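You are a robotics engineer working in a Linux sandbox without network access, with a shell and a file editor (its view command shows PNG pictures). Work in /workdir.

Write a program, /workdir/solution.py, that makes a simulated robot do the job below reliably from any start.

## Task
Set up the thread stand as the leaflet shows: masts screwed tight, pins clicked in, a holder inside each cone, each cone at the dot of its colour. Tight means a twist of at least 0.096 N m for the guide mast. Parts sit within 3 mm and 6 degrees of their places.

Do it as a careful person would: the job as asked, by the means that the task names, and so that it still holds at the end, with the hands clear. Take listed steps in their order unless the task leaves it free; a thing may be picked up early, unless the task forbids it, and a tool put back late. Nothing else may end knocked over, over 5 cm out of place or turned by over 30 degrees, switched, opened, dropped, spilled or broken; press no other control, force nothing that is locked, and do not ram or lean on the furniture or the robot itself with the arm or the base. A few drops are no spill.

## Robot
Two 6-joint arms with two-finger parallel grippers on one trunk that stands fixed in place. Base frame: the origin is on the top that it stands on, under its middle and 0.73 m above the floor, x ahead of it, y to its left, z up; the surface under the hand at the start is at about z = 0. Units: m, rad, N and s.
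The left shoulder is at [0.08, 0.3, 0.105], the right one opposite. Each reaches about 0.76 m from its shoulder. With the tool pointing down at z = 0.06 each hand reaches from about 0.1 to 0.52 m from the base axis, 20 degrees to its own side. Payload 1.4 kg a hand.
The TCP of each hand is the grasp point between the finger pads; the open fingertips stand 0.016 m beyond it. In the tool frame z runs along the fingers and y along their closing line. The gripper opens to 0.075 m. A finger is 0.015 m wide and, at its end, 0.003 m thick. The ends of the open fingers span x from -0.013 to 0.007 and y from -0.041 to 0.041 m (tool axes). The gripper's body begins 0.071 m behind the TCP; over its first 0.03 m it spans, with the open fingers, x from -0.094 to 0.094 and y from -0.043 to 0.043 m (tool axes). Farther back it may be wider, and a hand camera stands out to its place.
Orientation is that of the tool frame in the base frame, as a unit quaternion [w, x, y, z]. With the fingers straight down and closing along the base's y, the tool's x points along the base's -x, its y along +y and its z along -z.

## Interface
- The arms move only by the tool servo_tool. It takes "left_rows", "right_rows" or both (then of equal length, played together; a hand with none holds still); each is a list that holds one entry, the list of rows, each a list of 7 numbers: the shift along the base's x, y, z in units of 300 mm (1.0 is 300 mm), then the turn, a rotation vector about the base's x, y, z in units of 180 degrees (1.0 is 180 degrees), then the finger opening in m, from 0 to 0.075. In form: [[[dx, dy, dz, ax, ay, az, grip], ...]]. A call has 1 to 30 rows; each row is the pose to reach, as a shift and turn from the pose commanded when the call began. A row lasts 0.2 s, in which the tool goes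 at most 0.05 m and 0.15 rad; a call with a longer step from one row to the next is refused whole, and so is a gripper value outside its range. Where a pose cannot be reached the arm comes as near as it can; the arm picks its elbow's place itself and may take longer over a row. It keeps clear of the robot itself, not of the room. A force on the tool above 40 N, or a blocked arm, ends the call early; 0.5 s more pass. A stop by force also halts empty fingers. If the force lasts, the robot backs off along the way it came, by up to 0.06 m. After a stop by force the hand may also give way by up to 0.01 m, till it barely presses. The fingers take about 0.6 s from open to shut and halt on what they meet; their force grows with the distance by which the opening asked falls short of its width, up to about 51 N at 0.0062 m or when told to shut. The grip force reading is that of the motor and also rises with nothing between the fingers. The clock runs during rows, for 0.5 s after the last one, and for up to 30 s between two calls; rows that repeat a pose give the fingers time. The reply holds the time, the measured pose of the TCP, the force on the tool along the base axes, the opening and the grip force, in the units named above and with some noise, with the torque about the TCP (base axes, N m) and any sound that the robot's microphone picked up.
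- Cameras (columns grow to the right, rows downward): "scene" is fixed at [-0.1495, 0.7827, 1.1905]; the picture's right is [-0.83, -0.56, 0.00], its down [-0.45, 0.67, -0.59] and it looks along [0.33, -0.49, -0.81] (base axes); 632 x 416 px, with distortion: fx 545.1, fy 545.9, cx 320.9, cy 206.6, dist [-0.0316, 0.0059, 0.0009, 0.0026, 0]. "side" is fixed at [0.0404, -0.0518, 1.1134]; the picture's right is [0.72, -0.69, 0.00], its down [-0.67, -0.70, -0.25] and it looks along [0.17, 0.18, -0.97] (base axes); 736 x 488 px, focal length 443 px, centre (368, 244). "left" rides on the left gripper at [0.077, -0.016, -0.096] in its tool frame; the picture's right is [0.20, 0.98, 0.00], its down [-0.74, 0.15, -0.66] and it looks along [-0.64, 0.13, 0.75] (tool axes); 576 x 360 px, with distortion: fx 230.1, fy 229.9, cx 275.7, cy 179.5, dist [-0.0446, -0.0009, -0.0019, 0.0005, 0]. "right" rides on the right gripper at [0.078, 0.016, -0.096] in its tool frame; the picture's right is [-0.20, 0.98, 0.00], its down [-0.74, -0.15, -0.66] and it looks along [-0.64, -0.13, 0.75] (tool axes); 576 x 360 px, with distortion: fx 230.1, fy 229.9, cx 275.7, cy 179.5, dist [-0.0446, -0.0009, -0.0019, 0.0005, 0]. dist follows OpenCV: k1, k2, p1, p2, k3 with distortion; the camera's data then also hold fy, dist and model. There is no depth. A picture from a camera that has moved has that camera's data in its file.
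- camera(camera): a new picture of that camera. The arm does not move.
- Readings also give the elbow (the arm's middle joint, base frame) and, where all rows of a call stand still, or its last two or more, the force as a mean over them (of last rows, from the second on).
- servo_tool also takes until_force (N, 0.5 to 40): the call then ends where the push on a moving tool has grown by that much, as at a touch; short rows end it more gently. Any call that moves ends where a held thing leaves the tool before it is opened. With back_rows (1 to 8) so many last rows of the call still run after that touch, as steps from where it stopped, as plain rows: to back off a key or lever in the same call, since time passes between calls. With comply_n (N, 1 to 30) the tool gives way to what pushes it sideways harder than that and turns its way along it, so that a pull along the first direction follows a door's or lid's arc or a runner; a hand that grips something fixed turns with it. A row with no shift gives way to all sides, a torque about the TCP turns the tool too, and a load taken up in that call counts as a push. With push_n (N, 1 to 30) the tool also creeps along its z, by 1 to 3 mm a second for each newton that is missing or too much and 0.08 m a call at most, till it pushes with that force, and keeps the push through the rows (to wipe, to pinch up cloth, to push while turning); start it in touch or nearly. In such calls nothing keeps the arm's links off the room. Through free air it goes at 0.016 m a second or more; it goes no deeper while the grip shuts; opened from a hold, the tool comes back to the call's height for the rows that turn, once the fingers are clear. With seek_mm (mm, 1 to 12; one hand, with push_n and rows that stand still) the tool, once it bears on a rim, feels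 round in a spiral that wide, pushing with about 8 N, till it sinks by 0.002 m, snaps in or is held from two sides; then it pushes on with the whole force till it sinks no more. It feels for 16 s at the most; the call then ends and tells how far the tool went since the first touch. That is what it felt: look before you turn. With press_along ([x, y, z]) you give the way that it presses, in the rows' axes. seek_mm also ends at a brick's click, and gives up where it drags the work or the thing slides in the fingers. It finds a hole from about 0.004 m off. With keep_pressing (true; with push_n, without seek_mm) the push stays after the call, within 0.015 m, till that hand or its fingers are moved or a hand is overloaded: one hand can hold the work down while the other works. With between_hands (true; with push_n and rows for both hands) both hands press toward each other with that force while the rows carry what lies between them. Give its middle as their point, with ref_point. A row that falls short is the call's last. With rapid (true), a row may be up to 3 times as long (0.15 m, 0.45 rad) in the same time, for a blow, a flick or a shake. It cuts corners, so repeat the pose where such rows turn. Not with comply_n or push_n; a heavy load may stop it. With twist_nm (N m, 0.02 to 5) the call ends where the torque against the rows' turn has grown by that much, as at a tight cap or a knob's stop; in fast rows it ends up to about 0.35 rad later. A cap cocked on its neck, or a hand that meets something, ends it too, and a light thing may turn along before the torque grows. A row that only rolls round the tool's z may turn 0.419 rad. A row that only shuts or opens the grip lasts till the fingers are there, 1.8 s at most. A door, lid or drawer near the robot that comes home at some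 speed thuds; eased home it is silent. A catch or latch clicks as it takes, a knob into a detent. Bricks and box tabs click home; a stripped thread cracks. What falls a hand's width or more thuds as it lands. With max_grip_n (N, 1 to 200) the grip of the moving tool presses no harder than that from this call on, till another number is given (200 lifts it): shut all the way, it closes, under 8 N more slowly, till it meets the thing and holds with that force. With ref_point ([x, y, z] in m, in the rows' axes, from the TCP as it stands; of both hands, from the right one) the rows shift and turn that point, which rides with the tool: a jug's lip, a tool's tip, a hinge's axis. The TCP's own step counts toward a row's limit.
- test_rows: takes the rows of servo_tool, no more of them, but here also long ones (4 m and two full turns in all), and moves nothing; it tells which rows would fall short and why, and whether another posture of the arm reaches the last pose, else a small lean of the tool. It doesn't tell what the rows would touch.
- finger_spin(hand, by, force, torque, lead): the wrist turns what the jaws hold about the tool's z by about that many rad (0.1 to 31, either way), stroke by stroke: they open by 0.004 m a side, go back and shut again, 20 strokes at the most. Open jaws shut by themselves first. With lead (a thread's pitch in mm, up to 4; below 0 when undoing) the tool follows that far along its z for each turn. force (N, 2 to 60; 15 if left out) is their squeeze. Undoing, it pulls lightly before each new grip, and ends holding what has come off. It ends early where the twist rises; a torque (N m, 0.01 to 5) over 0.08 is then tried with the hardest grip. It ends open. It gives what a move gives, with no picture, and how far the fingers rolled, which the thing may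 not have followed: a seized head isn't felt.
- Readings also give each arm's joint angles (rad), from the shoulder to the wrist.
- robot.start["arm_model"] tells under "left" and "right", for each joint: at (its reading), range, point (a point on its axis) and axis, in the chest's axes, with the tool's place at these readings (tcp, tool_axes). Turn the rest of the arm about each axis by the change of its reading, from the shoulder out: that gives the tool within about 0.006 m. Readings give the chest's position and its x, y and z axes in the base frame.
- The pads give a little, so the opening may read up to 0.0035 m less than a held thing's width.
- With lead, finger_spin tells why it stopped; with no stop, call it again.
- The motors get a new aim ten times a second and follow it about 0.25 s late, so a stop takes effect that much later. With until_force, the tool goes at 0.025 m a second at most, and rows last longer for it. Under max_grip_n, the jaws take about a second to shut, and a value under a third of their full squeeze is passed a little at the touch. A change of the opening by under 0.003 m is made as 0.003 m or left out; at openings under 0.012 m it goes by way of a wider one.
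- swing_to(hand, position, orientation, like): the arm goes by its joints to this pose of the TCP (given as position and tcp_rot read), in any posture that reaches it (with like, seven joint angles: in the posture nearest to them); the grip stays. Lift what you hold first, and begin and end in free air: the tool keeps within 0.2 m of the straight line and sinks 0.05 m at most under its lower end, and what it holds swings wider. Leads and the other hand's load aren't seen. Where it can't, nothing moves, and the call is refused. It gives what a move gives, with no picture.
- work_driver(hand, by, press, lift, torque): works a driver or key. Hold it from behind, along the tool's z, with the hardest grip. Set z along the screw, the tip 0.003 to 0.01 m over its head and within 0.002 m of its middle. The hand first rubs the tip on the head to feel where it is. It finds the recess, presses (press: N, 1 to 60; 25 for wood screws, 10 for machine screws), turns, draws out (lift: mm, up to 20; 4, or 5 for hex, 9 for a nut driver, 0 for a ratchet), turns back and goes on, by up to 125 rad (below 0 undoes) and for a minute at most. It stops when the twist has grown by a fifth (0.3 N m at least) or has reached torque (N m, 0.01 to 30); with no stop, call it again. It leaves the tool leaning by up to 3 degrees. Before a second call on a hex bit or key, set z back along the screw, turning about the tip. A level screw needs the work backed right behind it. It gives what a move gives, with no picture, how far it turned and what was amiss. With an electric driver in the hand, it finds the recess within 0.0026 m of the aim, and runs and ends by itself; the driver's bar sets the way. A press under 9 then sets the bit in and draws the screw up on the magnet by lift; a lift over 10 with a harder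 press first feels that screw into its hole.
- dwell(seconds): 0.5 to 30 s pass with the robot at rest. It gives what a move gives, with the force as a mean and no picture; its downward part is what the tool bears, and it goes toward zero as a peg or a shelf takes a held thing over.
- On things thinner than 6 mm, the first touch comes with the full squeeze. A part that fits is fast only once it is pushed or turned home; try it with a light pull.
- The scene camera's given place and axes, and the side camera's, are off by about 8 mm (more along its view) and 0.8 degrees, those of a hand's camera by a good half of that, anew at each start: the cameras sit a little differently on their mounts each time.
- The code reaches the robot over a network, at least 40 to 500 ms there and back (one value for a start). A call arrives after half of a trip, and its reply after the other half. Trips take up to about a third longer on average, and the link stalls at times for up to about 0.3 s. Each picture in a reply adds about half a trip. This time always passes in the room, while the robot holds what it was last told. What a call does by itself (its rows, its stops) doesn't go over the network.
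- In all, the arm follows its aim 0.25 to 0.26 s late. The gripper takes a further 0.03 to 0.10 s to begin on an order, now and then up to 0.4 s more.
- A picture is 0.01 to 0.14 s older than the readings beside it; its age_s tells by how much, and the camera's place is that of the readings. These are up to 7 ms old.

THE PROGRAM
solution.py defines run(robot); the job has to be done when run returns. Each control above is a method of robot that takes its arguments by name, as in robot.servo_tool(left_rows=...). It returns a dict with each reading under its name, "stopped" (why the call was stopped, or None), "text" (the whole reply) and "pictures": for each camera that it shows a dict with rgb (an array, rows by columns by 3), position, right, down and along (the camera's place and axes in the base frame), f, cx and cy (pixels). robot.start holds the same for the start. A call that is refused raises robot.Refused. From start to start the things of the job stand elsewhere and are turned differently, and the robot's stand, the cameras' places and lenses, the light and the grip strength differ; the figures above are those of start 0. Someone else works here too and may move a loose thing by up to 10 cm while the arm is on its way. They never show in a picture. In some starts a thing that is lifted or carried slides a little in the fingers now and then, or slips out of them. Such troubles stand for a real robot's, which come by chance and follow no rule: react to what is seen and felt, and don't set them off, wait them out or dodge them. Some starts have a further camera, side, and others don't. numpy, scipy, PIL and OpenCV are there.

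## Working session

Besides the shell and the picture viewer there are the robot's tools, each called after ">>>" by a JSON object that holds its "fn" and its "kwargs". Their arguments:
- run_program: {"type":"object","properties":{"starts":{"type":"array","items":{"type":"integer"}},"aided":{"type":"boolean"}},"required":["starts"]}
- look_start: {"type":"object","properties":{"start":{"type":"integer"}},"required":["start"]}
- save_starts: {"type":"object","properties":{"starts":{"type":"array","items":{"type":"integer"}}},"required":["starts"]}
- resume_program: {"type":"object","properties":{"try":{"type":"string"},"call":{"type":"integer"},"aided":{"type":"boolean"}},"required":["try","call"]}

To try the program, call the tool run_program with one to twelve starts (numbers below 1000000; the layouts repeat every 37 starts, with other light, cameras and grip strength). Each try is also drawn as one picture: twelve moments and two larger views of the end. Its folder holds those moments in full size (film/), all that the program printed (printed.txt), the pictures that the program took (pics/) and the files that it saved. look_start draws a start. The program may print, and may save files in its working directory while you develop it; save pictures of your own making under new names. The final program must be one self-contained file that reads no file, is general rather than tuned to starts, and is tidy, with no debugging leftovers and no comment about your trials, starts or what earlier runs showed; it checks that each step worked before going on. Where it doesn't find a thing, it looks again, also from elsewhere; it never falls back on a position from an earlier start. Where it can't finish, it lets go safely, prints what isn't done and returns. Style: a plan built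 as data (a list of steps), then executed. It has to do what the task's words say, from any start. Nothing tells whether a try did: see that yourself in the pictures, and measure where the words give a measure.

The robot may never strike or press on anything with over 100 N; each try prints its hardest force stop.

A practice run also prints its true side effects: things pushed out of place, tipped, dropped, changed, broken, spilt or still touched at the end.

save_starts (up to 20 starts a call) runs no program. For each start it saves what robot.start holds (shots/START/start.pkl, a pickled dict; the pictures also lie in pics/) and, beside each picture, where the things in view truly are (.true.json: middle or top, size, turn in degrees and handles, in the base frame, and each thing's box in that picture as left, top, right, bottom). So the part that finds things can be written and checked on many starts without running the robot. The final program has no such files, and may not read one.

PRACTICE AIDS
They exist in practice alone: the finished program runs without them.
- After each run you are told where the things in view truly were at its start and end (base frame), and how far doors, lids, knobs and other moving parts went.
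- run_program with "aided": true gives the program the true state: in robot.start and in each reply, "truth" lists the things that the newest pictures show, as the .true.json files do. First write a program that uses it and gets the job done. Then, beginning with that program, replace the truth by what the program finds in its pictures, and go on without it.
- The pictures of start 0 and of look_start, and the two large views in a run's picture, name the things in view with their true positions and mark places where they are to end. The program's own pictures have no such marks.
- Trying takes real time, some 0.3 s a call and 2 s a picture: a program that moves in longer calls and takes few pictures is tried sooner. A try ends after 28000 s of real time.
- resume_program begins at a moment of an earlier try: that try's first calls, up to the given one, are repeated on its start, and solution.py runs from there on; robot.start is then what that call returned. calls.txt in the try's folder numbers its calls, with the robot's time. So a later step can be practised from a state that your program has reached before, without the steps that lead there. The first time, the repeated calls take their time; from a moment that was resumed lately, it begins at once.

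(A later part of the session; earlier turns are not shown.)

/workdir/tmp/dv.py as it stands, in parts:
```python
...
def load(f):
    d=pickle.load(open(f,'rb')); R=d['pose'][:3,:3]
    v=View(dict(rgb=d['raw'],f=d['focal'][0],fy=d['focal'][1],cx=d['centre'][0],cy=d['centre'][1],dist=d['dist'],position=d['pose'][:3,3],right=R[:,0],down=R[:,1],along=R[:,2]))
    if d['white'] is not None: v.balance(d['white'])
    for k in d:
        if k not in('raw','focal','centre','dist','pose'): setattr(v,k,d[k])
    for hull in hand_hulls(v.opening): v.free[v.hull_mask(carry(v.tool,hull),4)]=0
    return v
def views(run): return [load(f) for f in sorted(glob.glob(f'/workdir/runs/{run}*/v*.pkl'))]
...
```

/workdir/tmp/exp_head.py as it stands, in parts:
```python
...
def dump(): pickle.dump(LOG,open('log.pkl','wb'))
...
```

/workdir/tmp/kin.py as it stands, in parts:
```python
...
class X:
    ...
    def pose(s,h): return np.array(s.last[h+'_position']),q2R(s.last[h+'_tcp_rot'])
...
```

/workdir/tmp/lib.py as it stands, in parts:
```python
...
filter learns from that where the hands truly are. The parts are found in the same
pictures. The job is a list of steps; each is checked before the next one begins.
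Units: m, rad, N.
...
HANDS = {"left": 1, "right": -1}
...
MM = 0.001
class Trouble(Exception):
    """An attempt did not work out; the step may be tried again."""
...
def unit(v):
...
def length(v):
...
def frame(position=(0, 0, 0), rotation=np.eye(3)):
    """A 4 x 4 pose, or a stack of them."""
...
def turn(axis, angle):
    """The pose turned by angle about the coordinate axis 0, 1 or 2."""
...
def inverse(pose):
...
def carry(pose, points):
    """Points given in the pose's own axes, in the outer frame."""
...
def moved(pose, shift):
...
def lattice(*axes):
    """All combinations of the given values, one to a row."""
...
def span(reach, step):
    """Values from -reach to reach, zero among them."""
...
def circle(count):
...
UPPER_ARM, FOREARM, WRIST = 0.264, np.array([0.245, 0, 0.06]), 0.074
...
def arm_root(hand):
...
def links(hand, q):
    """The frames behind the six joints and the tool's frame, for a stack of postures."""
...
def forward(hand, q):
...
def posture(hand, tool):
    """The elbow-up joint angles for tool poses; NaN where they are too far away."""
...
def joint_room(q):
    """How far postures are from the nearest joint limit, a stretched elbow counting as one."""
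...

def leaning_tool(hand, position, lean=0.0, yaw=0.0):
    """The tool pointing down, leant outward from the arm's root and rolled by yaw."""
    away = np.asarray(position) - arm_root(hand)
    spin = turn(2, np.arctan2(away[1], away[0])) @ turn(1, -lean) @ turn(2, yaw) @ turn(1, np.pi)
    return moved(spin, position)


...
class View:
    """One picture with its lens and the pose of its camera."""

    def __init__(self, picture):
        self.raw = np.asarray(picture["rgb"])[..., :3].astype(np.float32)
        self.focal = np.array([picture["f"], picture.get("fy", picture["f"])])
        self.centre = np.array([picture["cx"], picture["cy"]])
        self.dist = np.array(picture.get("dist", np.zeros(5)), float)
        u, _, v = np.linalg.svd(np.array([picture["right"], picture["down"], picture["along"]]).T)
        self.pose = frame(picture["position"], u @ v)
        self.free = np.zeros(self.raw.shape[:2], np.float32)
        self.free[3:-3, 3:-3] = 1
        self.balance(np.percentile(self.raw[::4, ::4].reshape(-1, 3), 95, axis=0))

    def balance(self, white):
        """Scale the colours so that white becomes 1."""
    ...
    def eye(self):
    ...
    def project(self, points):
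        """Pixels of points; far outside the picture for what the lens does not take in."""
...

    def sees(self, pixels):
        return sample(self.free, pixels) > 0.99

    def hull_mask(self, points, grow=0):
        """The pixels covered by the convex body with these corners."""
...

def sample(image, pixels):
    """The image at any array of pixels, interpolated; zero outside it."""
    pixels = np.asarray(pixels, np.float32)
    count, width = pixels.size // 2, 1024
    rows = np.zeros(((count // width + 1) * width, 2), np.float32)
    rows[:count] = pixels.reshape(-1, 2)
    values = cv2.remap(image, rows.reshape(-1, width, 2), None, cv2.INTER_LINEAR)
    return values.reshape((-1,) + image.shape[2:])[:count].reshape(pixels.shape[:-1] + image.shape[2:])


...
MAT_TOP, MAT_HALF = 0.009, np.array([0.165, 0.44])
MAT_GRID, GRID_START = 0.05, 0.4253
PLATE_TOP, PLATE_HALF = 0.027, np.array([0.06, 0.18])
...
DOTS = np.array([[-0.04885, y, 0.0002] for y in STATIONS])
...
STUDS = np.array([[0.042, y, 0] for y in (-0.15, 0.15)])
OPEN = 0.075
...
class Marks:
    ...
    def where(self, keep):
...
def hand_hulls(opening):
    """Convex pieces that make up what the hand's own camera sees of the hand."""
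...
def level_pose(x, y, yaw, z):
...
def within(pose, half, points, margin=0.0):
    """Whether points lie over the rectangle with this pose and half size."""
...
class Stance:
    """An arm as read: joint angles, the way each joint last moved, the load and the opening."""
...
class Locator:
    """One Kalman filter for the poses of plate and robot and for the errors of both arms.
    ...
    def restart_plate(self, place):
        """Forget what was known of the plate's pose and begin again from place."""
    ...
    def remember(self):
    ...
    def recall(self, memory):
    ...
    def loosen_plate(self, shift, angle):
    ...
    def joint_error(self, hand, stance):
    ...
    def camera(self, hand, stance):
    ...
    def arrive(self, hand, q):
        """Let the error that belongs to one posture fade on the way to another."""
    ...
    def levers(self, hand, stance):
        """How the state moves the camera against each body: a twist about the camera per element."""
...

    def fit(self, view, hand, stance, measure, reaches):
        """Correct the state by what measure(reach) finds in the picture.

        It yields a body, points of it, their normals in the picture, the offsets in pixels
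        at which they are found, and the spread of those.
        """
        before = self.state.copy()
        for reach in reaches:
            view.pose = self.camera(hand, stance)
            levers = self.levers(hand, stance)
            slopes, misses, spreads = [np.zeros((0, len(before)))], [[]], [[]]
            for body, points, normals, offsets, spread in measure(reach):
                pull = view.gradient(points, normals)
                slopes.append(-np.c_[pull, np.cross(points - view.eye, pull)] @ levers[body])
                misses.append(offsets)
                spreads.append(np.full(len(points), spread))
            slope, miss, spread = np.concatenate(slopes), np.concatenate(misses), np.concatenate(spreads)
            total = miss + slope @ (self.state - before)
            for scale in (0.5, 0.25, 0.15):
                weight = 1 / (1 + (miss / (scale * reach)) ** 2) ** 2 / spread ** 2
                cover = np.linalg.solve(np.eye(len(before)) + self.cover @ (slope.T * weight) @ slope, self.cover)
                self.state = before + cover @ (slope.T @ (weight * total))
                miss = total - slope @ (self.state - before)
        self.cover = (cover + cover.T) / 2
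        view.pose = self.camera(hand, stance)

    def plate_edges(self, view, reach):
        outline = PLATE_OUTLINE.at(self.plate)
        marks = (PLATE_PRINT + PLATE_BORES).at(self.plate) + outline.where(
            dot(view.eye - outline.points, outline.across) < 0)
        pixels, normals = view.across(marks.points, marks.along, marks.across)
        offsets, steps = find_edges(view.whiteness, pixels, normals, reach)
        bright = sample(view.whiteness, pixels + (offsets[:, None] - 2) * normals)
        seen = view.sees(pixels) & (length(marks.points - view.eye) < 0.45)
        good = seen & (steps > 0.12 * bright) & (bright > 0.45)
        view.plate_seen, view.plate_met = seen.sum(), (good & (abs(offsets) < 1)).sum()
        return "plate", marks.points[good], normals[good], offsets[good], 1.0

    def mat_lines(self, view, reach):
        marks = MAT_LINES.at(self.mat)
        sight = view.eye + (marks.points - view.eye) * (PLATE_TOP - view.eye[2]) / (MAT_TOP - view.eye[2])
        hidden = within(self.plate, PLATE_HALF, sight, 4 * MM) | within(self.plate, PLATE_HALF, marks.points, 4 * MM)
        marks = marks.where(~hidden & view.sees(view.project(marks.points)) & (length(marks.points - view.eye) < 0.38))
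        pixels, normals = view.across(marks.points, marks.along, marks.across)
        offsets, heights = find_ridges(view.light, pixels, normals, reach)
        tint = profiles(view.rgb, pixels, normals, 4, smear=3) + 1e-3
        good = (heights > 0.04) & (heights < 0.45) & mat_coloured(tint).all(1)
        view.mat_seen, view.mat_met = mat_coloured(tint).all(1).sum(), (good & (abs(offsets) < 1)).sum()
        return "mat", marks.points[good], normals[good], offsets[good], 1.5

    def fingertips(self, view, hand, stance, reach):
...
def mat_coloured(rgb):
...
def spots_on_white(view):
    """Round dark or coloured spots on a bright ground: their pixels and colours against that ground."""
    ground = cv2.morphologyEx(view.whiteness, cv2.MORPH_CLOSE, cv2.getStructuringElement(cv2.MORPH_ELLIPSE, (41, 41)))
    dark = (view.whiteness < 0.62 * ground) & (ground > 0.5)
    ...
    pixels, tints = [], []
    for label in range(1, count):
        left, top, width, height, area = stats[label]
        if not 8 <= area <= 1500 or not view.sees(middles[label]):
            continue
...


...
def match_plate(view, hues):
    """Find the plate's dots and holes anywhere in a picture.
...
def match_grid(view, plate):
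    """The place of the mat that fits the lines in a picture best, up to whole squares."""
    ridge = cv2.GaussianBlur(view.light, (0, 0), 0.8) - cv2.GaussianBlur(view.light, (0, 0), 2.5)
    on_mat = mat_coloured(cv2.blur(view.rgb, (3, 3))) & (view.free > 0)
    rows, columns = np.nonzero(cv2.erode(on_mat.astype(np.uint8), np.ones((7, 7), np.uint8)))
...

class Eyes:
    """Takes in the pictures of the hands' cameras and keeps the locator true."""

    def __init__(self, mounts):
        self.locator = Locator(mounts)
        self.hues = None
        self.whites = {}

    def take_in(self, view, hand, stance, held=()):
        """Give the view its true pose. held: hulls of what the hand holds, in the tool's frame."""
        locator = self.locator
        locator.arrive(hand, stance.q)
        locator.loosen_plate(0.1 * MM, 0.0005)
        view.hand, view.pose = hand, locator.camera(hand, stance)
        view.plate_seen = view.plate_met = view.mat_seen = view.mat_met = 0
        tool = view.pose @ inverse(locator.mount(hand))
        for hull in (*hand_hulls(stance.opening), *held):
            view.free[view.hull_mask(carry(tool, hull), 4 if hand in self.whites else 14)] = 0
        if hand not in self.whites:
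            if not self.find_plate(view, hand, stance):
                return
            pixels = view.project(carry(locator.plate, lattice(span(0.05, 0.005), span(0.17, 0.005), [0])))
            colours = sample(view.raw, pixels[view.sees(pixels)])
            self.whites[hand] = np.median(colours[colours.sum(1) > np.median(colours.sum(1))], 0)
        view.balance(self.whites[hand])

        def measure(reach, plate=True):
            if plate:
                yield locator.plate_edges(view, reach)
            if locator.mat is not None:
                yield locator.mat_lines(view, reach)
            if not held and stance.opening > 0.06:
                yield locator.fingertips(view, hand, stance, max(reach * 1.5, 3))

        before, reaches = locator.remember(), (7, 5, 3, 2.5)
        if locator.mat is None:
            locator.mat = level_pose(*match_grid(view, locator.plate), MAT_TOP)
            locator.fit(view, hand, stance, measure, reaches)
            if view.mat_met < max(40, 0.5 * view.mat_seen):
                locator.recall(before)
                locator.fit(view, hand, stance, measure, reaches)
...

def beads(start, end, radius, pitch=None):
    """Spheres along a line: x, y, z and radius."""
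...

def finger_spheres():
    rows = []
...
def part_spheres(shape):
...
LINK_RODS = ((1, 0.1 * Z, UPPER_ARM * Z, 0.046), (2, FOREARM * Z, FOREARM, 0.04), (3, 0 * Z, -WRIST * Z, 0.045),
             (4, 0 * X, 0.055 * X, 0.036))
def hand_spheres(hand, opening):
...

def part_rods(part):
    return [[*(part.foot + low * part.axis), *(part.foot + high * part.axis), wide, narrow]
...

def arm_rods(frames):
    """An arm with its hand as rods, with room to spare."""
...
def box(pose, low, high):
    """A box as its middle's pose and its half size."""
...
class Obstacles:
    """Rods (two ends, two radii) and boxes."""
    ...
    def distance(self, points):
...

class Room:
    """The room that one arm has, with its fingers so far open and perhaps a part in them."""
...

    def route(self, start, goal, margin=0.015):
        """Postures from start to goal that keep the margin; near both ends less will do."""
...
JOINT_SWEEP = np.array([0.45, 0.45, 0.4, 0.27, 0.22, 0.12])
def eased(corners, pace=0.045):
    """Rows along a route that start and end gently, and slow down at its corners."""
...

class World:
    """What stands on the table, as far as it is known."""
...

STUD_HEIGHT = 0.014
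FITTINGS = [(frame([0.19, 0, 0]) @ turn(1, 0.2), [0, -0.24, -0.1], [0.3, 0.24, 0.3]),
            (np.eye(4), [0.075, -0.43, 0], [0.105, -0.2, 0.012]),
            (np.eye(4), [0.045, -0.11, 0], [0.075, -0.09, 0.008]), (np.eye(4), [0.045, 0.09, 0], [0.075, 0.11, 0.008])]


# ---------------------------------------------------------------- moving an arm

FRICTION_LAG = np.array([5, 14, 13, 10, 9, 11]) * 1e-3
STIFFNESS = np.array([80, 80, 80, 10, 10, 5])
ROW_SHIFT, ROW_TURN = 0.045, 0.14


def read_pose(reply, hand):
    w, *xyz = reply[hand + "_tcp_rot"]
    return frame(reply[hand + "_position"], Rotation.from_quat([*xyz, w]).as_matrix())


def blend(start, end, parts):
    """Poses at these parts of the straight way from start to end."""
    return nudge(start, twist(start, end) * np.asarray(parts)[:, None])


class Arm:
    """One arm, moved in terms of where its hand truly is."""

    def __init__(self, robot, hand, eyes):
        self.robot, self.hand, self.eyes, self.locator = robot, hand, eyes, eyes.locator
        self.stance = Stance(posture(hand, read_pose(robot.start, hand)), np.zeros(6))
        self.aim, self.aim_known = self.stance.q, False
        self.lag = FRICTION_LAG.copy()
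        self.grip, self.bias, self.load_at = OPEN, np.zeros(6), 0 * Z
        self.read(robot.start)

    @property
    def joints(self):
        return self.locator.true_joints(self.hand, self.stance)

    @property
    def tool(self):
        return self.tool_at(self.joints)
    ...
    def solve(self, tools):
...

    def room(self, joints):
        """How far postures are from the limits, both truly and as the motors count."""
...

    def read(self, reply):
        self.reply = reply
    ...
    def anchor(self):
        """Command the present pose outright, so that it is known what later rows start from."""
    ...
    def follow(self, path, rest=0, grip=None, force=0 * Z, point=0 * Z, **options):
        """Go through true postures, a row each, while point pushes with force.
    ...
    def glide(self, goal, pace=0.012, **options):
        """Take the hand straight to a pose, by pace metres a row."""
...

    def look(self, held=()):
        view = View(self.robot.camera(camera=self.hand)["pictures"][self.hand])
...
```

View /workdir/tmp/m.png

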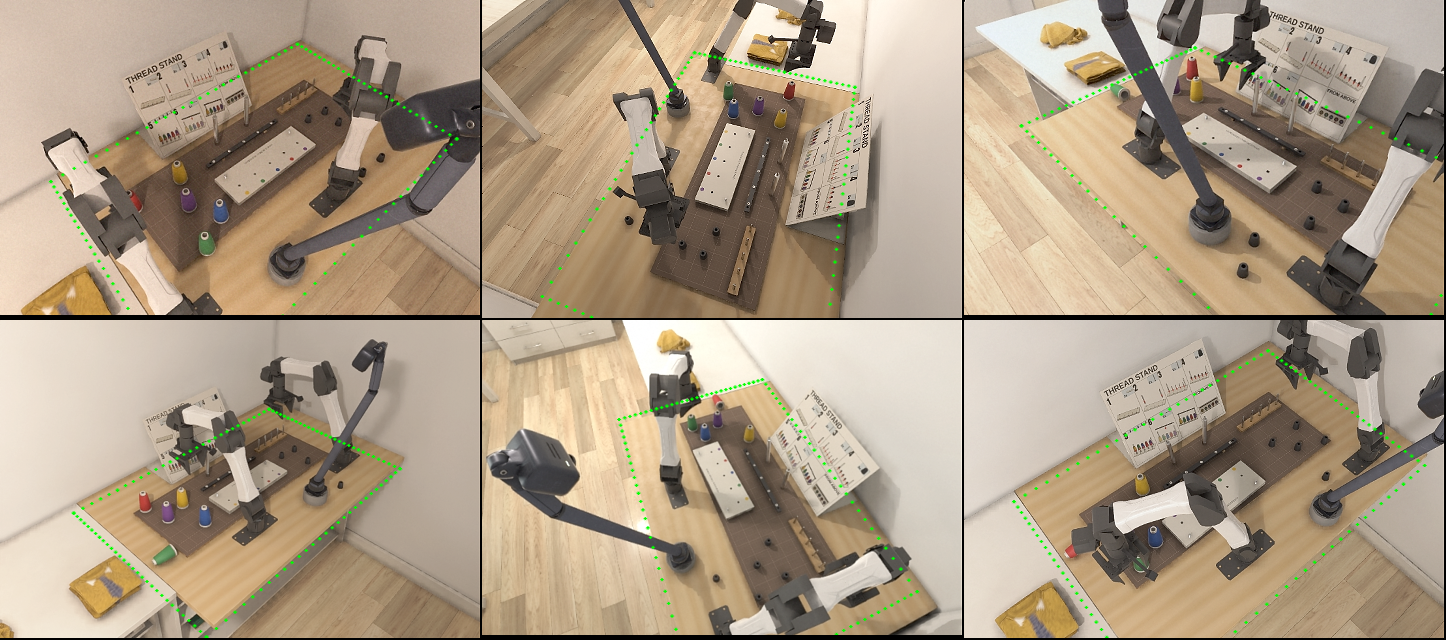

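```bash
cd /workdir
python3 - <<'E'
import re
def sub(f,a,b,n=1):
    s=open(f).read(); assert s.count(a)>=1,(f,a); open(f,'w').write(s.replace(a,b) if n==0 else s.replace(a,b,n))
f='src/c_view.py'
sub(f,'''        self.free = np.zeros(self.raw.shape[:2], np.float32)
        self.free[3:-3, 3:-3] = 1
''','''        self.depth = np.zeros(self.raw.shape[:2], np.float32)
        self.depth[3:-3, 3:-3] = 9
''')
sub(f,'''    """One picture with its lens and the pose of its camera."""
''','''    """One picture with its lens and the pose of its camera.

    depth tells for each pixel how far the sight is free of the things that are known.
    """
''')
s=open(f).read()
a=s.index('    def sees(self'); b=s.index('def sample(')
s=s[:a]+'''    def sees(self, points):
        return sample(self.depth, self.project(points), cv2.INTER_NEAREST) > length(points - self.eye)

    def hide_hull(self, corners, grow):
        """Leave out the pixels of a convex body close to the camera."""
        hull = cv2.convexHull(np.round(self.project(corners)).astype(np.int32))
        cv2.fillConvexPoly(self.depth, hull, 0)
        cv2.polylines(self.depth, [hull], True, 0, 2 * grow + 1)

    def hide_behind(self, spheres):
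        """Leave out what lies behind these spheres."""
        ahead = (spheres[:, :3] - self.eye) @ self.pose[:3, 2]
        spheres, ahead = spheres[ahead > 2 * spheres[:, 3]], ahead[ahead > 2 * spheres[:, 3]]
        ends, depth = length(spheres[:, :3] - self.eye) + 2 * spheres[:, 3], np.full_like(self.depth, 9)
        pixels, sizes = self.project(spheres[:, :3]), self.focal[0] * spheres[:, 3] / ahead
        for i in np.argsort(-ends):
            cv2.circle(depth, np.round(pixels[i]).astype(int).tolist(), int(sizes[i]), ends[i], -1)
        self.depth = np.minimum(self.depth, depth)


'''+s[b:]
s=s.replace('def sample(image, pixels):','def sample(image, pixels, how=cv2.INTER_LINEAR):').replace('None, cv2.INTER_LINEAR)','None, how)')
open(f,'w').write(s)
f='src/d_model.py'
sub(f,'seen = view.sees(pixels) & (length','seen = view.sees(marks.points) & (length')
sub(f,'view.sees(view.project(marks.points))','view.sees(marks.points)')
sub(f,'not view.sees(middles[label])','not sample(view.depth, middles[label])')
sub(f,'(view.free > 0)','(view.depth > 1)')
sub(f,'''    def fit(self, view, hand''','''    def doubt(self, hand, stance):
        """By what angle the sight of the hand's camera may be off."""
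        lever = self.levers(hand, stance)["plate"] * np.c_[[4, 4, 4, 1, 1, 1]]
        return np.sqrt(np.trace(lever @ self.cover @ lever.T) / 3)

    def centre_mat(self, views):
        """Shift the mat by whole squares to where the pictures show it."""
        squares = lattice(span(0.4, MAT_GRID / 2), span(0.7, MAT_GRID / 2), [0])
        points, votes = carry(self.mat, squares), 0
        for view in views:
            colours = sample(cv2.blur(view.rgb, (3, 3)), view.project(points)) + 1e-3
            plain = view.sees(points) & (length(points - view.eye) < 0.5) & ~self.behind_plate(view, points)
            votes = votes + plain * (mat_coloured(colours) - 0.6)
        shifts = lattice(span(0.2, MAT_GRID), span(0.2, MAT_GRID), [0])
        scores = [votes[within(frame(shift), MAT_HALF, squares)].sum() for shift in shifts]
        self.mat = self.mat @ frame(shifts[np.argmax(scores)])

    def behind_plate(self, view, points):
        sight = view.eye + (points - view.eye) * (PLATE_TOP - view.eye[2]) / (MAT_TOP - view.eye[2])
        return within(self.plate, PLATE_HALF, sight, 4 * MM) | within(self.plate, PLATE_HALF, points, 4 * MM)

    def fit(self, view, hand''')
s=open(f).read()
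a=s.index('        sight = view.eye + (marks.points'); b=s.index('        pixels, normals = view.across',a)
s=s[:a]+'''        marks = marks.where(view.sees(marks.points) & ~self.behind_plate(view, marks.points)
                            & (length(marks.points - view.eye) < 0.42))
'''+s[b:]
a=s.index('class Eyes:')
s=s[:a]+'''class Eyes:
    """Takes in the pictures of the hands' cameras and keeps the locator true."""

    def __init__(self, start):
        self.lenses = {hand: View(start["pictures"][hand]) for hand in HANDS}
        self.locator = Locator({hand: inverse(read_pose(start, hand)) @ self.lenses[hand].pose for hand in HANDS})
        self.dot_colours = None
        self.whites = {}

    def hide_hand(self, view, hand, opening, held=()):
        tool = view.pose @ inverse(self.locator.mount(hand))
        for hull in (*hand_hulls(opening), *held):
            view.hide_hull(carry(tool, hull), 4 if hand in self.whites else 14)

    def lens(self, hand, opening):
        """A view from the origin that tells which way the hand's camera can see."""
        lens = self.lenses[hand]
        lens.pose, lens.depth[12:-12, 12:-12] = np.eye(4), 9
        self.hide_hand(lens, hand, opening)
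        return lens

    def take_in(self, view, hand, stance, spheres, held=()):
        """Give the view its true pose, and tell whether that could be done.

        spheres: what may stand in the way. held: hulls of what the hand holds, in the tool's frame.
        """
        locator = self.locator
        locator.arrive(hand, stance.q)
        locator.loosen_plate(0.1 * MM, 0.0005)
        view.pose = locator.camera(hand, stance)
        view.plate_seen = view.plate_met = view.mat_seen = view.mat_met = 0
        self.hide_hand(view, hand, stance.opening, held)
        view.hide_behind(spheres)
        if hand in self.whites:
            view.balance(self.whites[hand])
        if locator.doubt(hand, stance) > 0.012:
            self.find_plate(view, hand, stance, anew=not self.whites)
        if locator.doubt(hand, stance) > 0.025 or not (hand in self.whites or view.plate_met):
            return False
        if hand not in self.whites:
            points = carry(locator.plate, lattice(span(0.05, 0.005), span(0.17, 0.005), [0]))
            colours = sample(view.raw, view.project(points[view.sees(points)]))
            self.whites[hand] = np.median(colours[colours.sum(1) >= np.median(colours.sum(1))], 0)
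            view.balance(self.whites[hand])

        def measure(reach, plate=True):
            if plate:
                yield locator.plate_edges(view, reach)
            if locator.mat is not None:
                yield locator.mat_lines(view, reach)
            if not held and stance.opening > 0.06:
                yield locator.fingertips(view, hand, stance, max(reach * 1.5, 3))

        before, reaches, gridless = locator.remember(), (7, 5, 3, 2.5), locator.mat is None
        if gridless:
            locator.mat = level_pose(*match_grid(view, locator.plate), MAT_TOP)
        locator.fit(view, hand, stance, measure, reaches)
        if gridless and view.mat_met < max(40, 0.5 * view.mat_seen):
            locator.recall(before)
            locator.fit(view, hand, stance, measure, reaches)
        elif view.plate_seen > 40 and view.plate_met < 0.3 * view.plate_seen:
            locator.recall(before)
            locator.fit(view, hand, stance, lambda reach: measure(reach, plate=False), reaches)
            self.find_plate(view, hand, stance, anew=True)
        return True

    def find_plate(self, view, hand, stance, anew):
        """Look for the plate all over the picture and fit to it; anew: it may be anywhere."""
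        locator = self.locator
        match = match_plate(view, self.dot_colours)
        if match is None:
            return
        place, points, pixels, colours = match
        before = locator.remember()
        if anew:
            locator.restart_plate(place)

        def spots(reach):
            for normal in np.eye(2):
                true = carry(locator.plate, points)
                yield "plate", true, np.tile(normal, (len(true), 1)), (pixels - view.project(true)) @ normal, 3.0

        locator.fit(view, hand, stance, spots, (200, 50, 20))
        locator.fit(view, hand, stance, lambda reach: [locator.plate_edges(view, reach)], (5, 3))
        if view.plate_met < max(40, 0.4 * view.plate_seen):
            locator.recall(before)
            view.pose, view.plate_met = locator.camera(hand, stance), 0
        elif self.dot_colours is None:
            self.dot_colours = colours


'''
s=s.replace("(length(marks.points - view.eye) < 0.45)","(length(marks.points - view.eye) < 0.5)")
open(f,'w').write(s)
# read_pose moves to kinematics
f='src/g_arm.py'; s=open(f).read(); a=s.index('def read_pose'); b=s.index('def blend'); rp=s[a:b]; s=s[:a]+s[b:]
a=s.index('    def look('); s=s[:a].rstrip()+'\n\n\n'
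open(f,'w').write(s)
f='src/b_kin.py'; s=open(f).read(); a=s.index('def leaning_tool'); s=s[:a]+rp+s[a:]; open(f,'w').write(s)
E
cat > src/e_parts.py <<'E'
# ---------------------------------------------------------------- the parts
# A part's frame lies in its foot, z along its axis. The bar lies along its x.

def beads(start, end, radius, pitch=None):
    """Spheres along a line: x, y, z and radius."""
    start, end = np.asarray(start, float), np.asarray(end, float)
    count = int(np.ceil(length(end - start) / (pitch or 1.3 * radius))) + 1
    return np.c_[np.linspace(start, end, count), np.full(count, radius)]


def rod_beads(rods):
    """Rods are rows of two ends and two radii."""
    return np.concatenate([beads(rod[:3], rod[3:6], (rod[6] + rod[7]) / 2) for rod in np.asarray(rods)])


@dataclass(eq=False)
class Shape:
    """A round part as a stack of frusta: lower z, upper z, lower radius, upper radius."""
    name: str
    frusta: np.ndarray
    mass: float

    @property
    def height(self):
        return self.frusta[:, 1].max()

    def radius(self, z):
        return np.interp(z, self.frusta[:, :2].ravel(), self.frusta[:, 2:].ravel())

    def rods(self):
        return np.array([[0, 0, low, 0, 0, high, wide, narrow] for low, high, wide, narrow in self.frusta])


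MAST = Shape("mast", np.array([[0, 16, 8.5, 8.5], [16, 135, 7.5, 7.5], [135, 150, 3, 3]]) * MM, 0.08)
PIN = Shape("pin", np.array([[0, 60, 4, 4], [60, 68, 4, 2.2]]) * MM, 0.025)
HOLDER = Shape("holder", np.array([[0, 28, 13, 9]]) * MM, 0.01)
CONE = Shape("cone", np.array([[0, 73, 24, 17], [73, 85, 10.5, 10]]) * MM, 0.06)
BAR = Shape("bar", np.array([[-165, 165, 8, 8]]) * MM, 0.06)


@dataclass(eq=False)
class Part:
    shape: Shape
    pose: np.ndarray
    colour: int = None

    @property
    def foot(self):
        return self.pose[:3, 3]

    @property
    def axis(self):
        return self.pose[:3, 2]

    def rods(self):
        rods = self.shape.rods()
        return np.c_[carry(self.pose, rods[:, :3]), carry(self.pose, rods[:, 3:6]), rods[:, 6:]]


E
python3 - <<'E'
f='/workdir/src/f_plan.py'; s=open(f).read()
a=s.index('def beads'); b=s.index('def finger_spheres'); s=s[:a]+s[b:]
a=s.index('def part_rods'); b=s.index('def arm_rods'); s=s[:a]+s[b:]
a=s.index('class Room:'); b=s.index('    def route(')
s=s[:a]+'''def trunk(hand):
    """The fixed parts of the robot, and the room that it keeps round the foot of this arm."""
    root = arm_root(hand) * [1, 1, 0]
    rods = [[0, 0, 0, 0, 0, 0.048, 0.052, 0.052], [0, 0, 0, 0, 0, 0.1, 0.033, 0.033], [0, 0, 0.1, -0.162, 0, 0.555, 0.02, 0.02],
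            [*root, *(root + 0.115 * Z), 0.061, 0.061]]
    return Obstacles(rods, [box(frame(root), [-0.042, -0.103, 0], [0.042, 0.103, 0.056])])


class Room:
    """The room that one arm has, with its fingers so far open and perhaps a part in them."""

    def __init__(self, arm, obstacles, opening, shape=None, in_hand=None):
        self.arm, self.obstacles, self.trunk = arm, obstacles, trunk(arm.hand)
        spheres = hand_spheres(arm.hand, opening)
        if shape is not None:
            held = part_spheres(shape)
            spheres = np.r_[spheres, np.c_[carry(in_hand, held[:, :3]), held[:, 3]]]
        arm_bodies = [(link, beads(start, end, radius)) for link, start, end, radius in LINK_RODS]
        self.bodies = arm_bodies + [(6, spheres)]
        self.outer_bodies = arm_bodies[2:] + [(6, hand_spheres(arm.hand, OPEN))]

    @staticmethod
    def spheres(bodies, frames):
        return (np.concatenate([carry(frames[:, link], spheres[:, :3]) for link, spheres in bodies], 1),
                np.concatenate([spheres[:, 3] for _, spheres in bodies]))

    def own_gaps(self, postures):
        """The gaps to the robot itself, which goes by what its motors count."""
        frames = links(self.arm.hand, self.arm.counted(postures))
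        points, radii = self.spheres(self.outer_bodies, frames)
        upper = carry(inverse(frames[:, 1]), points)
        upper[..., 2] -= np.clip(upper[..., 2], 0, UPPER_ARM)
        return (np.minimum(self.trunk.distance(points), length(upper) - 0.035) - radii).min(1)

    def clearance(self, postures):
        """The least gap between the arm and anything else, for each posture."""
        gaps = [np.zeros(0)]
        for first in range(0, len(postures), 48):
            batch = postures[first:first + 48]
            points, radii = self.spheres(self.bodies, self.arm.locator.stand @ links(self.arm.hand, batch))
            gaps.append(np.minimum((self.obstacles.distance(points) - radii).min(1), self.own_gaps(batch) - 2 * MM))
        return np.concatenate(gaps)

'''+s[b:]
a=s.index('class World:')
s=s[:a]+'''STUD_HEIGHT = 0.014
# Where the hands don't go, reckoned from the mat: the leaflet behind it, and the walls.
SURROUNDINGS = [(frame([0.19, 0, 0]) @ turn(1, 0.2), [0, -0.24, -0.1], [0.3, 0.24, 0.3]),
                (np.eye(4), [0.38, -2, 0], [1, 2, 2]), (np.eye(4), [-2, -1, 0], [2, -0.65, 2])]
# The same before the mat is found, reckoned from the robot.
UNKNOWN = [(np.eye(4), [0.47, -2, 0], [1, 2, 2]), (np.eye(4), [-2, -1, 0], [2, -0.46, 2])]


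class World:
    """What stands on the table, as far as it is known."""

    def __init__(self, locator, arms):
        self.locator, self.arms = locator, arms
        self.parts, self.fittings = [], []
        self.mat_known = False

    def rods(self, hand, without=(), parked=False):
        locator = self.locator
        rods = [[*stud, *(stud + Z * STUD_HEIGHT), 4 * MM, 4 * MM] for stud in carry(locator.plate, STUDS)]
        rods += [[*(arm_root(side) * [1, 1, 0]), *arm_root(side), 0.04, 0.04] for side in HANDS]
        rods += [[0, 0, 0, 0, 0, 0.05, 0.048, 0.048], [0, 0, 0.1, -0.162, 0, 0.555, 0.02, 0.02]]
        for other in self.arms.values():
            if other.hand != hand:
                rods += arm_rods(locator.stand @ links(other.hand, other.rest if parked else other.joints))
        return np.array(rods + [rod for part in self.parts if part not in without for rod in part.rods()])

    def obstacles(self, hand, without=(), parked=False, lid=0.0):
        """lid: a level below which the table counts as taken."""
        mat, plate = self.locator.mat, self.locator.plate
        boxes = [box(np.eye(4), [-2, -2, -1], [2, 2, lid]), *self.fittings]
        boxes += [box(frame(arm_root(side) * [1, 1, 0]), [-0.038, -0.102, -0.1], [0.038, 0.102, 0.02]) for side in HANDS]
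        if self.mat_known:
            boxes += [box(mat, np.r_[-MAT_HALF, -0.1], np.r_[MAT_HALF, 0]), box(plate, np.r_[-PLATE_HALF, -0.1], np.r_[PLATE_HALF, 0])]
            boxes += [box(mat @ pose, low, high) for pose, low, high in SURROUNDINGS]
        else:
            boxes += [box(*corners) for corners in UNKNOWN]
        return Obstacles(self.rods(hand, without, parked), boxes)


'''
open(f,'w').write(s)
f='/workdir/src/g_arm.py'; s=open(f).read()
a=s.index('    def room(self'); b=s.index('    def read(')
s=s[:a]+'''    def counted(self, joints):
        """What the motors count in these postures."""
        return joints - self.locator.joint_error(self.hand, Stance(joints, np.zeros(6), self.stance.load))

    def room(self, joints):
        """How far postures are from the limits, both truly and as the motors count."""
        return np.minimum(joint_room(joints), joint_room(self.counted(joints)))

'''+s[b:]
s=s.replace("        self.read(robot.start)\n","        self.rest = self.stance.q\n        self.read(robot.start)\n",1)
open(f,'w').write(s)
E
cat > src/i_look.py <<'E'
# ---------------------------------------------------------------- getting about and looking

FOLDED = np.array([0, -0.55, 1.95, 1.2, 0, 0])
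TALLEST = 0.165


class Scout:
    """Takes the arms from place to place, and their cameras to where they see what is wanted."""

    def __init__(self, robot):
        self.robot = robot
        self.eyes = Eyes(robot.start)
        self.locator = self.eyes.locator
        self.arms = {hand: Arm(robot, hand, self.eyes) for hand in HANDS}
        self.world = World(self.locator, self.arms)
        self.chance = np.random.default_rng(0)
        self.views = []
        self.lid = TALLEST

    def room(self, arm, lid=0.0):
        held = arm.held
        obstacles = self.world.obstacles(arm.hand, (held,), lid=max(lid, self.lid))
        return Room(arm, obstacles, arm.stance.opening, held and held.shape, arm.in_hand)

    def travel(self, arm, joints, alone=True):
        """Take an arm to a posture; alone: the other arm gets out of the way first."""
        for other in self.arms.values():
            if alone and other is not arm:
                self.park(other)
        arm.anchor()
        reply = arm.follow(eased(self.room(arm).route(arm.joints, joints)))
        if reply["stopped"] or abs(arm.joints - joints).max() > 0.12:
            raise Trouble(f"the {arm.hand} arm did not get through")

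    def park(self, arm):
        if abs(arm.joints - arm.rest).max() > 0.15:
            self.travel(arm, arm.rest, alone=False)

    def choose_rest(self, arm):
        """Fold the arm and turn it outward as far as there is room."""
        postures = FOLDED + np.outer(np.linspace(1.4, 0, 8) * HANDS[arm.hand], np.eye(6)[0])
        gaps = Room(arm, self.world.obstacles(arm.hand), OPEN).clearance(postures)
        arm.rest = postures[np.argmax(np.minimum(gaps, 0.03))]

    def look(self, arm):
        view = View(self.robot.camera(camera=arm.hand)["pictures"][arm.hand])
        held = [carry(arm.in_hand, hull) for hull in arm.held.shape.hulls()] if arm.held else []
        spheres = rod_beads(self.world.rods(arm.hand, (arm.held,)))
        if self.eyes.take_in(view, arm.hand, arm.stance, spheres, held):
            self.views.append(view)
        return view

    def sight(self, arm, cameras, targets, distance):
        """How well each camera sees each target, a target being points that all have to show."""
        lens = self.eyes.lens(arm.hand, arm.stance.opening)
        points = targets.reshape(-1, 3)
        local = carry(inverse(cameras), points)
        away = length(local)
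        steep = (cameras[:, None, 2, 3] - points[:, 2]) / away
        quality = lens.sees(local) * np.clip(2.5 - 1.5 * away / distance, 0, 1) * np.clip(4 * steep - 1.2, 0, 1)
        return quality.reshape(len(cameras), *targets.shape[:2]).min(2)

    def vantage(self, arm, targets, weights, distance, earlier, lid=0.0):
        """The posture that shows most of the targets, away from earlier views, and its worth."""
        count, chance, mount = 8000, self.chance, self.locator.mount(arm.hand)
        middles = targets.mean(1)[chance.choice(len(targets), count, p=weights / weights.sum())]
        away = middles - arm_root(arm.hand)
        yaw, lean, roll = chance.uniform([-1.6, -0.5, -2], [1.6, 1.1, 2], (count, 3)).T
        tools = turn(2, np.arctan2(away[:, 1], away[:, 0]) + yaw) @ turn(1, -lean) @ turn(2, roll) @ turn(1, np.pi)
        rays = unit(chance.uniform([-0.7, -0.55, 1], [0.7, 0.05, 1], (count, 3))) * chance.uniform(0.7, 1.15, (count, 1))
        tools = moved(tools, middles - carry(tools, carry(mount, rays * distance)[:, None])[:, 0])
        postures = arm.solve(tools)
        usable = np.flatnonzero(arm.room(postures) > 0.06)[:900]
        postures, cameras = postures[usable], tools[usable] @ mount
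        worth = self.sight(arm, cameras, targets, distance) @ weights
        for view in earlier:
            worth *= 1 - 0.9 * np.exp(-(length(cameras[:, :3, 3] - view.eye) / (0.3 * distance)) ** 2)
        worth /= 1 + 0.6 * length((postures - arm.joints) * JOINT_SWEEP)
        obstacles = self.world.obstacles(arm.hand, parked=True, lid=max(lid, self.lid))
        room, order = Room(arm, obstacles, arm.stance.opening), np.argsort(-worth)
        for first in range(0, len(order), 48):
            batch = order[first:first + 48]
            for best in batch[room.clearance(postures[batch]) > 0.02][:1]:
                return postures[best], worth[best]
        return None, 0

    def tour(self, arms, targets, weights, distance, most, fading=0.3, lid=0.0):
        """Yield views of the targets; what has been seen counts less for the next one."""
        weights, views = np.array(weights, float), []
        for _ in range(most):
            offers = {arm: self.vantage(arm, targets, weights, distance, views, lid) for arm in arms}
            arm = max(offers, key=lambda arm: offers[arm][1])
            if not offers[arm][1]:
                return
            try:
                self.travel(arm, offers[arm][0])
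            except Trouble:
                continue
            views.append(self.look(arm))
            weights *= 1 - (1 - fading) * self.sight(arm, views[-1].pose[None], targets, distance)[0]
            yield views[-1]

    def get_bearings(self):
        """Find the plate and the mat with both hands, and learn how the arms err."""
        for arm in self.arms.values():
            arm.anchor()
            arm.glide(leaning_tool(arm.hand, arm.tool[:3, 3] + [-0.06, 0, 0.08], 0.35), 0.02)
            arm.rest = FOLDED
        for arm in self.arms.values():
            places = lattice(np.arange(0.16, 0.37, 0.04), span(0.3, 0.04), [PLATE_TOP])
            rows = places[:, None] + DOTS[::2, 1:2] * Y * 1.15
            if self.eyes.whites:
                rows = carry(self.locator.plate, DOTS)[:, None]
            for _ in self.tour([arm], rows, np.ones(len(rows)), 0.42, 10):
                if arm.hand in self.eyes.whites:
                    break
            else:
                raise Trouble(f"the {arm.hand} hand's camera does not find the base plate")
            spots = carry(self.locator.plate, lattice(span(0.06, 0.06), span(0.18, 0.045), [0]))[:, None]
            list(self.tour([arm], spots, np.ones(len(spots)), 0.32, 4, fading=0.6))
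        if self.locator.mat is None:
            raise Trouble("the mat is not found")
        self.locator.centre_mat(self.views)
        self.world.mat_known = True
        for arm in self.arms.values():
            self.choose_rest(arm)


E
sed -i 's/        self.rest = self.stance.q$/        self.rest, self.held, self.in_hand = self.stance.q, None, None/' src/g_arm.py
cat > tmp/dev.py <<'E'
import pickle,time,sys
np.set_printoptions(precision=1,suppress=True,linewidth=200)
rad=np.radians
NV=[0]
_look=Scout.look
def look(s,arm):
    t=time.process_time(); d=s.locator.doubt(arm.hand,arm.stance); n=len(s.views); v=_look(s,arm); lo=s.locator
    pickle.dump(dict(raw=v.raw.astype(np.uint8),depth=v.depth.astype(np.float16),focal=v.focal,centre=v.centre,dist=v.dist,pose=v.pose,tool=v.pose@inverse(lo.mount(arm.hand)),hand=arm.hand,plate=lo.plate,mat=lo.mat,white=s.eyes.whites.get(arm.hand),opening=arm.stance.opening,t=arm.reply['t'],ok=len(s.views)>n,dots=s.eyes.dot_colours,stance=dict(arm.stance.__dict__),parts=[(p.shape.name,p.pose,p.colour) for p in s.world.parts],held=arm.held and (arm.held.shape.name,arm.in_hand,arm.held.colour)),open(f'v{NV[0]:03d}.pkl','wb'))
    print(f'  v{NV[0]} {arm.hand[0]} t{arm.reply["t"]:.0f} eye',np.round(v.eye*1000).astype(int),f'doubt {d*1000:.0f}>{lo.doubt(arm.hand,arm.stance)*1000:.1f} plate {v.plate_met}/{v.plate_seen} mat {v.mat_met}/{v.mat_seen}','' if len(s.views)>n else 'UNPOSED'); NV[0]+=1
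    return v
Scout.look=look
def words(r): return [l for l in r['text'].split('\n') if l and not l.startswith(('t:','left_','right_','chest')) and 'joints allow' not in l]
_read=Arm.read
def read(s,r):
    w=words(r) if r is not s.robot.start else 0
    if w or r['stopped']: print('    !',s.hand[0],r['t'],r['stopped'],w)
    return _read(s,r)
Arm.read=read
E
cat > tmp/e15.py <<'E'
def run(robot):
    s=Scout(robot); s.get_bearings(); lo=s.locator; print('mat',lo.mat[:3,3]*1000,'plate',lo['plate']*1000)
    cells=carry(lo.mat,lattice(np.arange(-.4,.33,.04),span(.56,.04),[.015])); cells=cells[(length(cells[:,:2])>.06)&~within(lo.plate,PLATE_HALF,cells)]
    w=np.exp(-length(np.maximum(abs(carry(inverse(lo.mat),cells)[:,:2])-MAT_HALF,0))/.2)*~within(lo.mat@frame([.3,0,0]),np.array([.11,.24]),cells)+1e-6
    list(s.tour(s.arms.values(),cells[:,None],w,.32,10))
    lo.centre_mat(s.views); print('mat',lo.mat[:3,3]*1000,'plate',lo['plate']*1000,lo['stand']*1000,'cpu',time.process_time())
E
python3 - <<'E'
f='/workdir/tmp/dv.py'; s=open(f).read()
s=s.replace("    for hull in hand_hulls(v.opening): v.free[v.hull_mask(carry(v.tool,hull),4)]=0\n","    if 'depth' in d: v.depth=d['depth'].astype(np.float32)\n    else:\n        for hull in hand_hulls(v.opening): v.hide_hull(carry(v.tool,hull),4)\n")
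open(f,'w').write(s)
E
./build.sh tmp/dev.py tmp/e15.py; cd tmp; python3 -c "
from lib import *
for h in HANDS: print(np.round(links(h,FOLDED)[:,:3,3]*1000), forward(h,FOLDED)[:3,2])"
```

```text
[[ 60. 300. 105.]
 [ 80. 300. 105.]
 [-58. 300. 330.]
 [173. 300. 431.]
 [211. 300. 367.]
 [211. 300. 367.]
 [259. 300. 202.]] [ 0.51550137  0.         -0.85688875]
[[  60. -300.  105.]
 [  80. -300.  105.]
 [ -58. -300.  330.]
 [ 173. -300.  431.]
 [ 211. -300.  367.]
 [ 211. -300.  367.]
 [ 259. -300.  202.]] [ 0.51550137  0.         -0.85688875]
```

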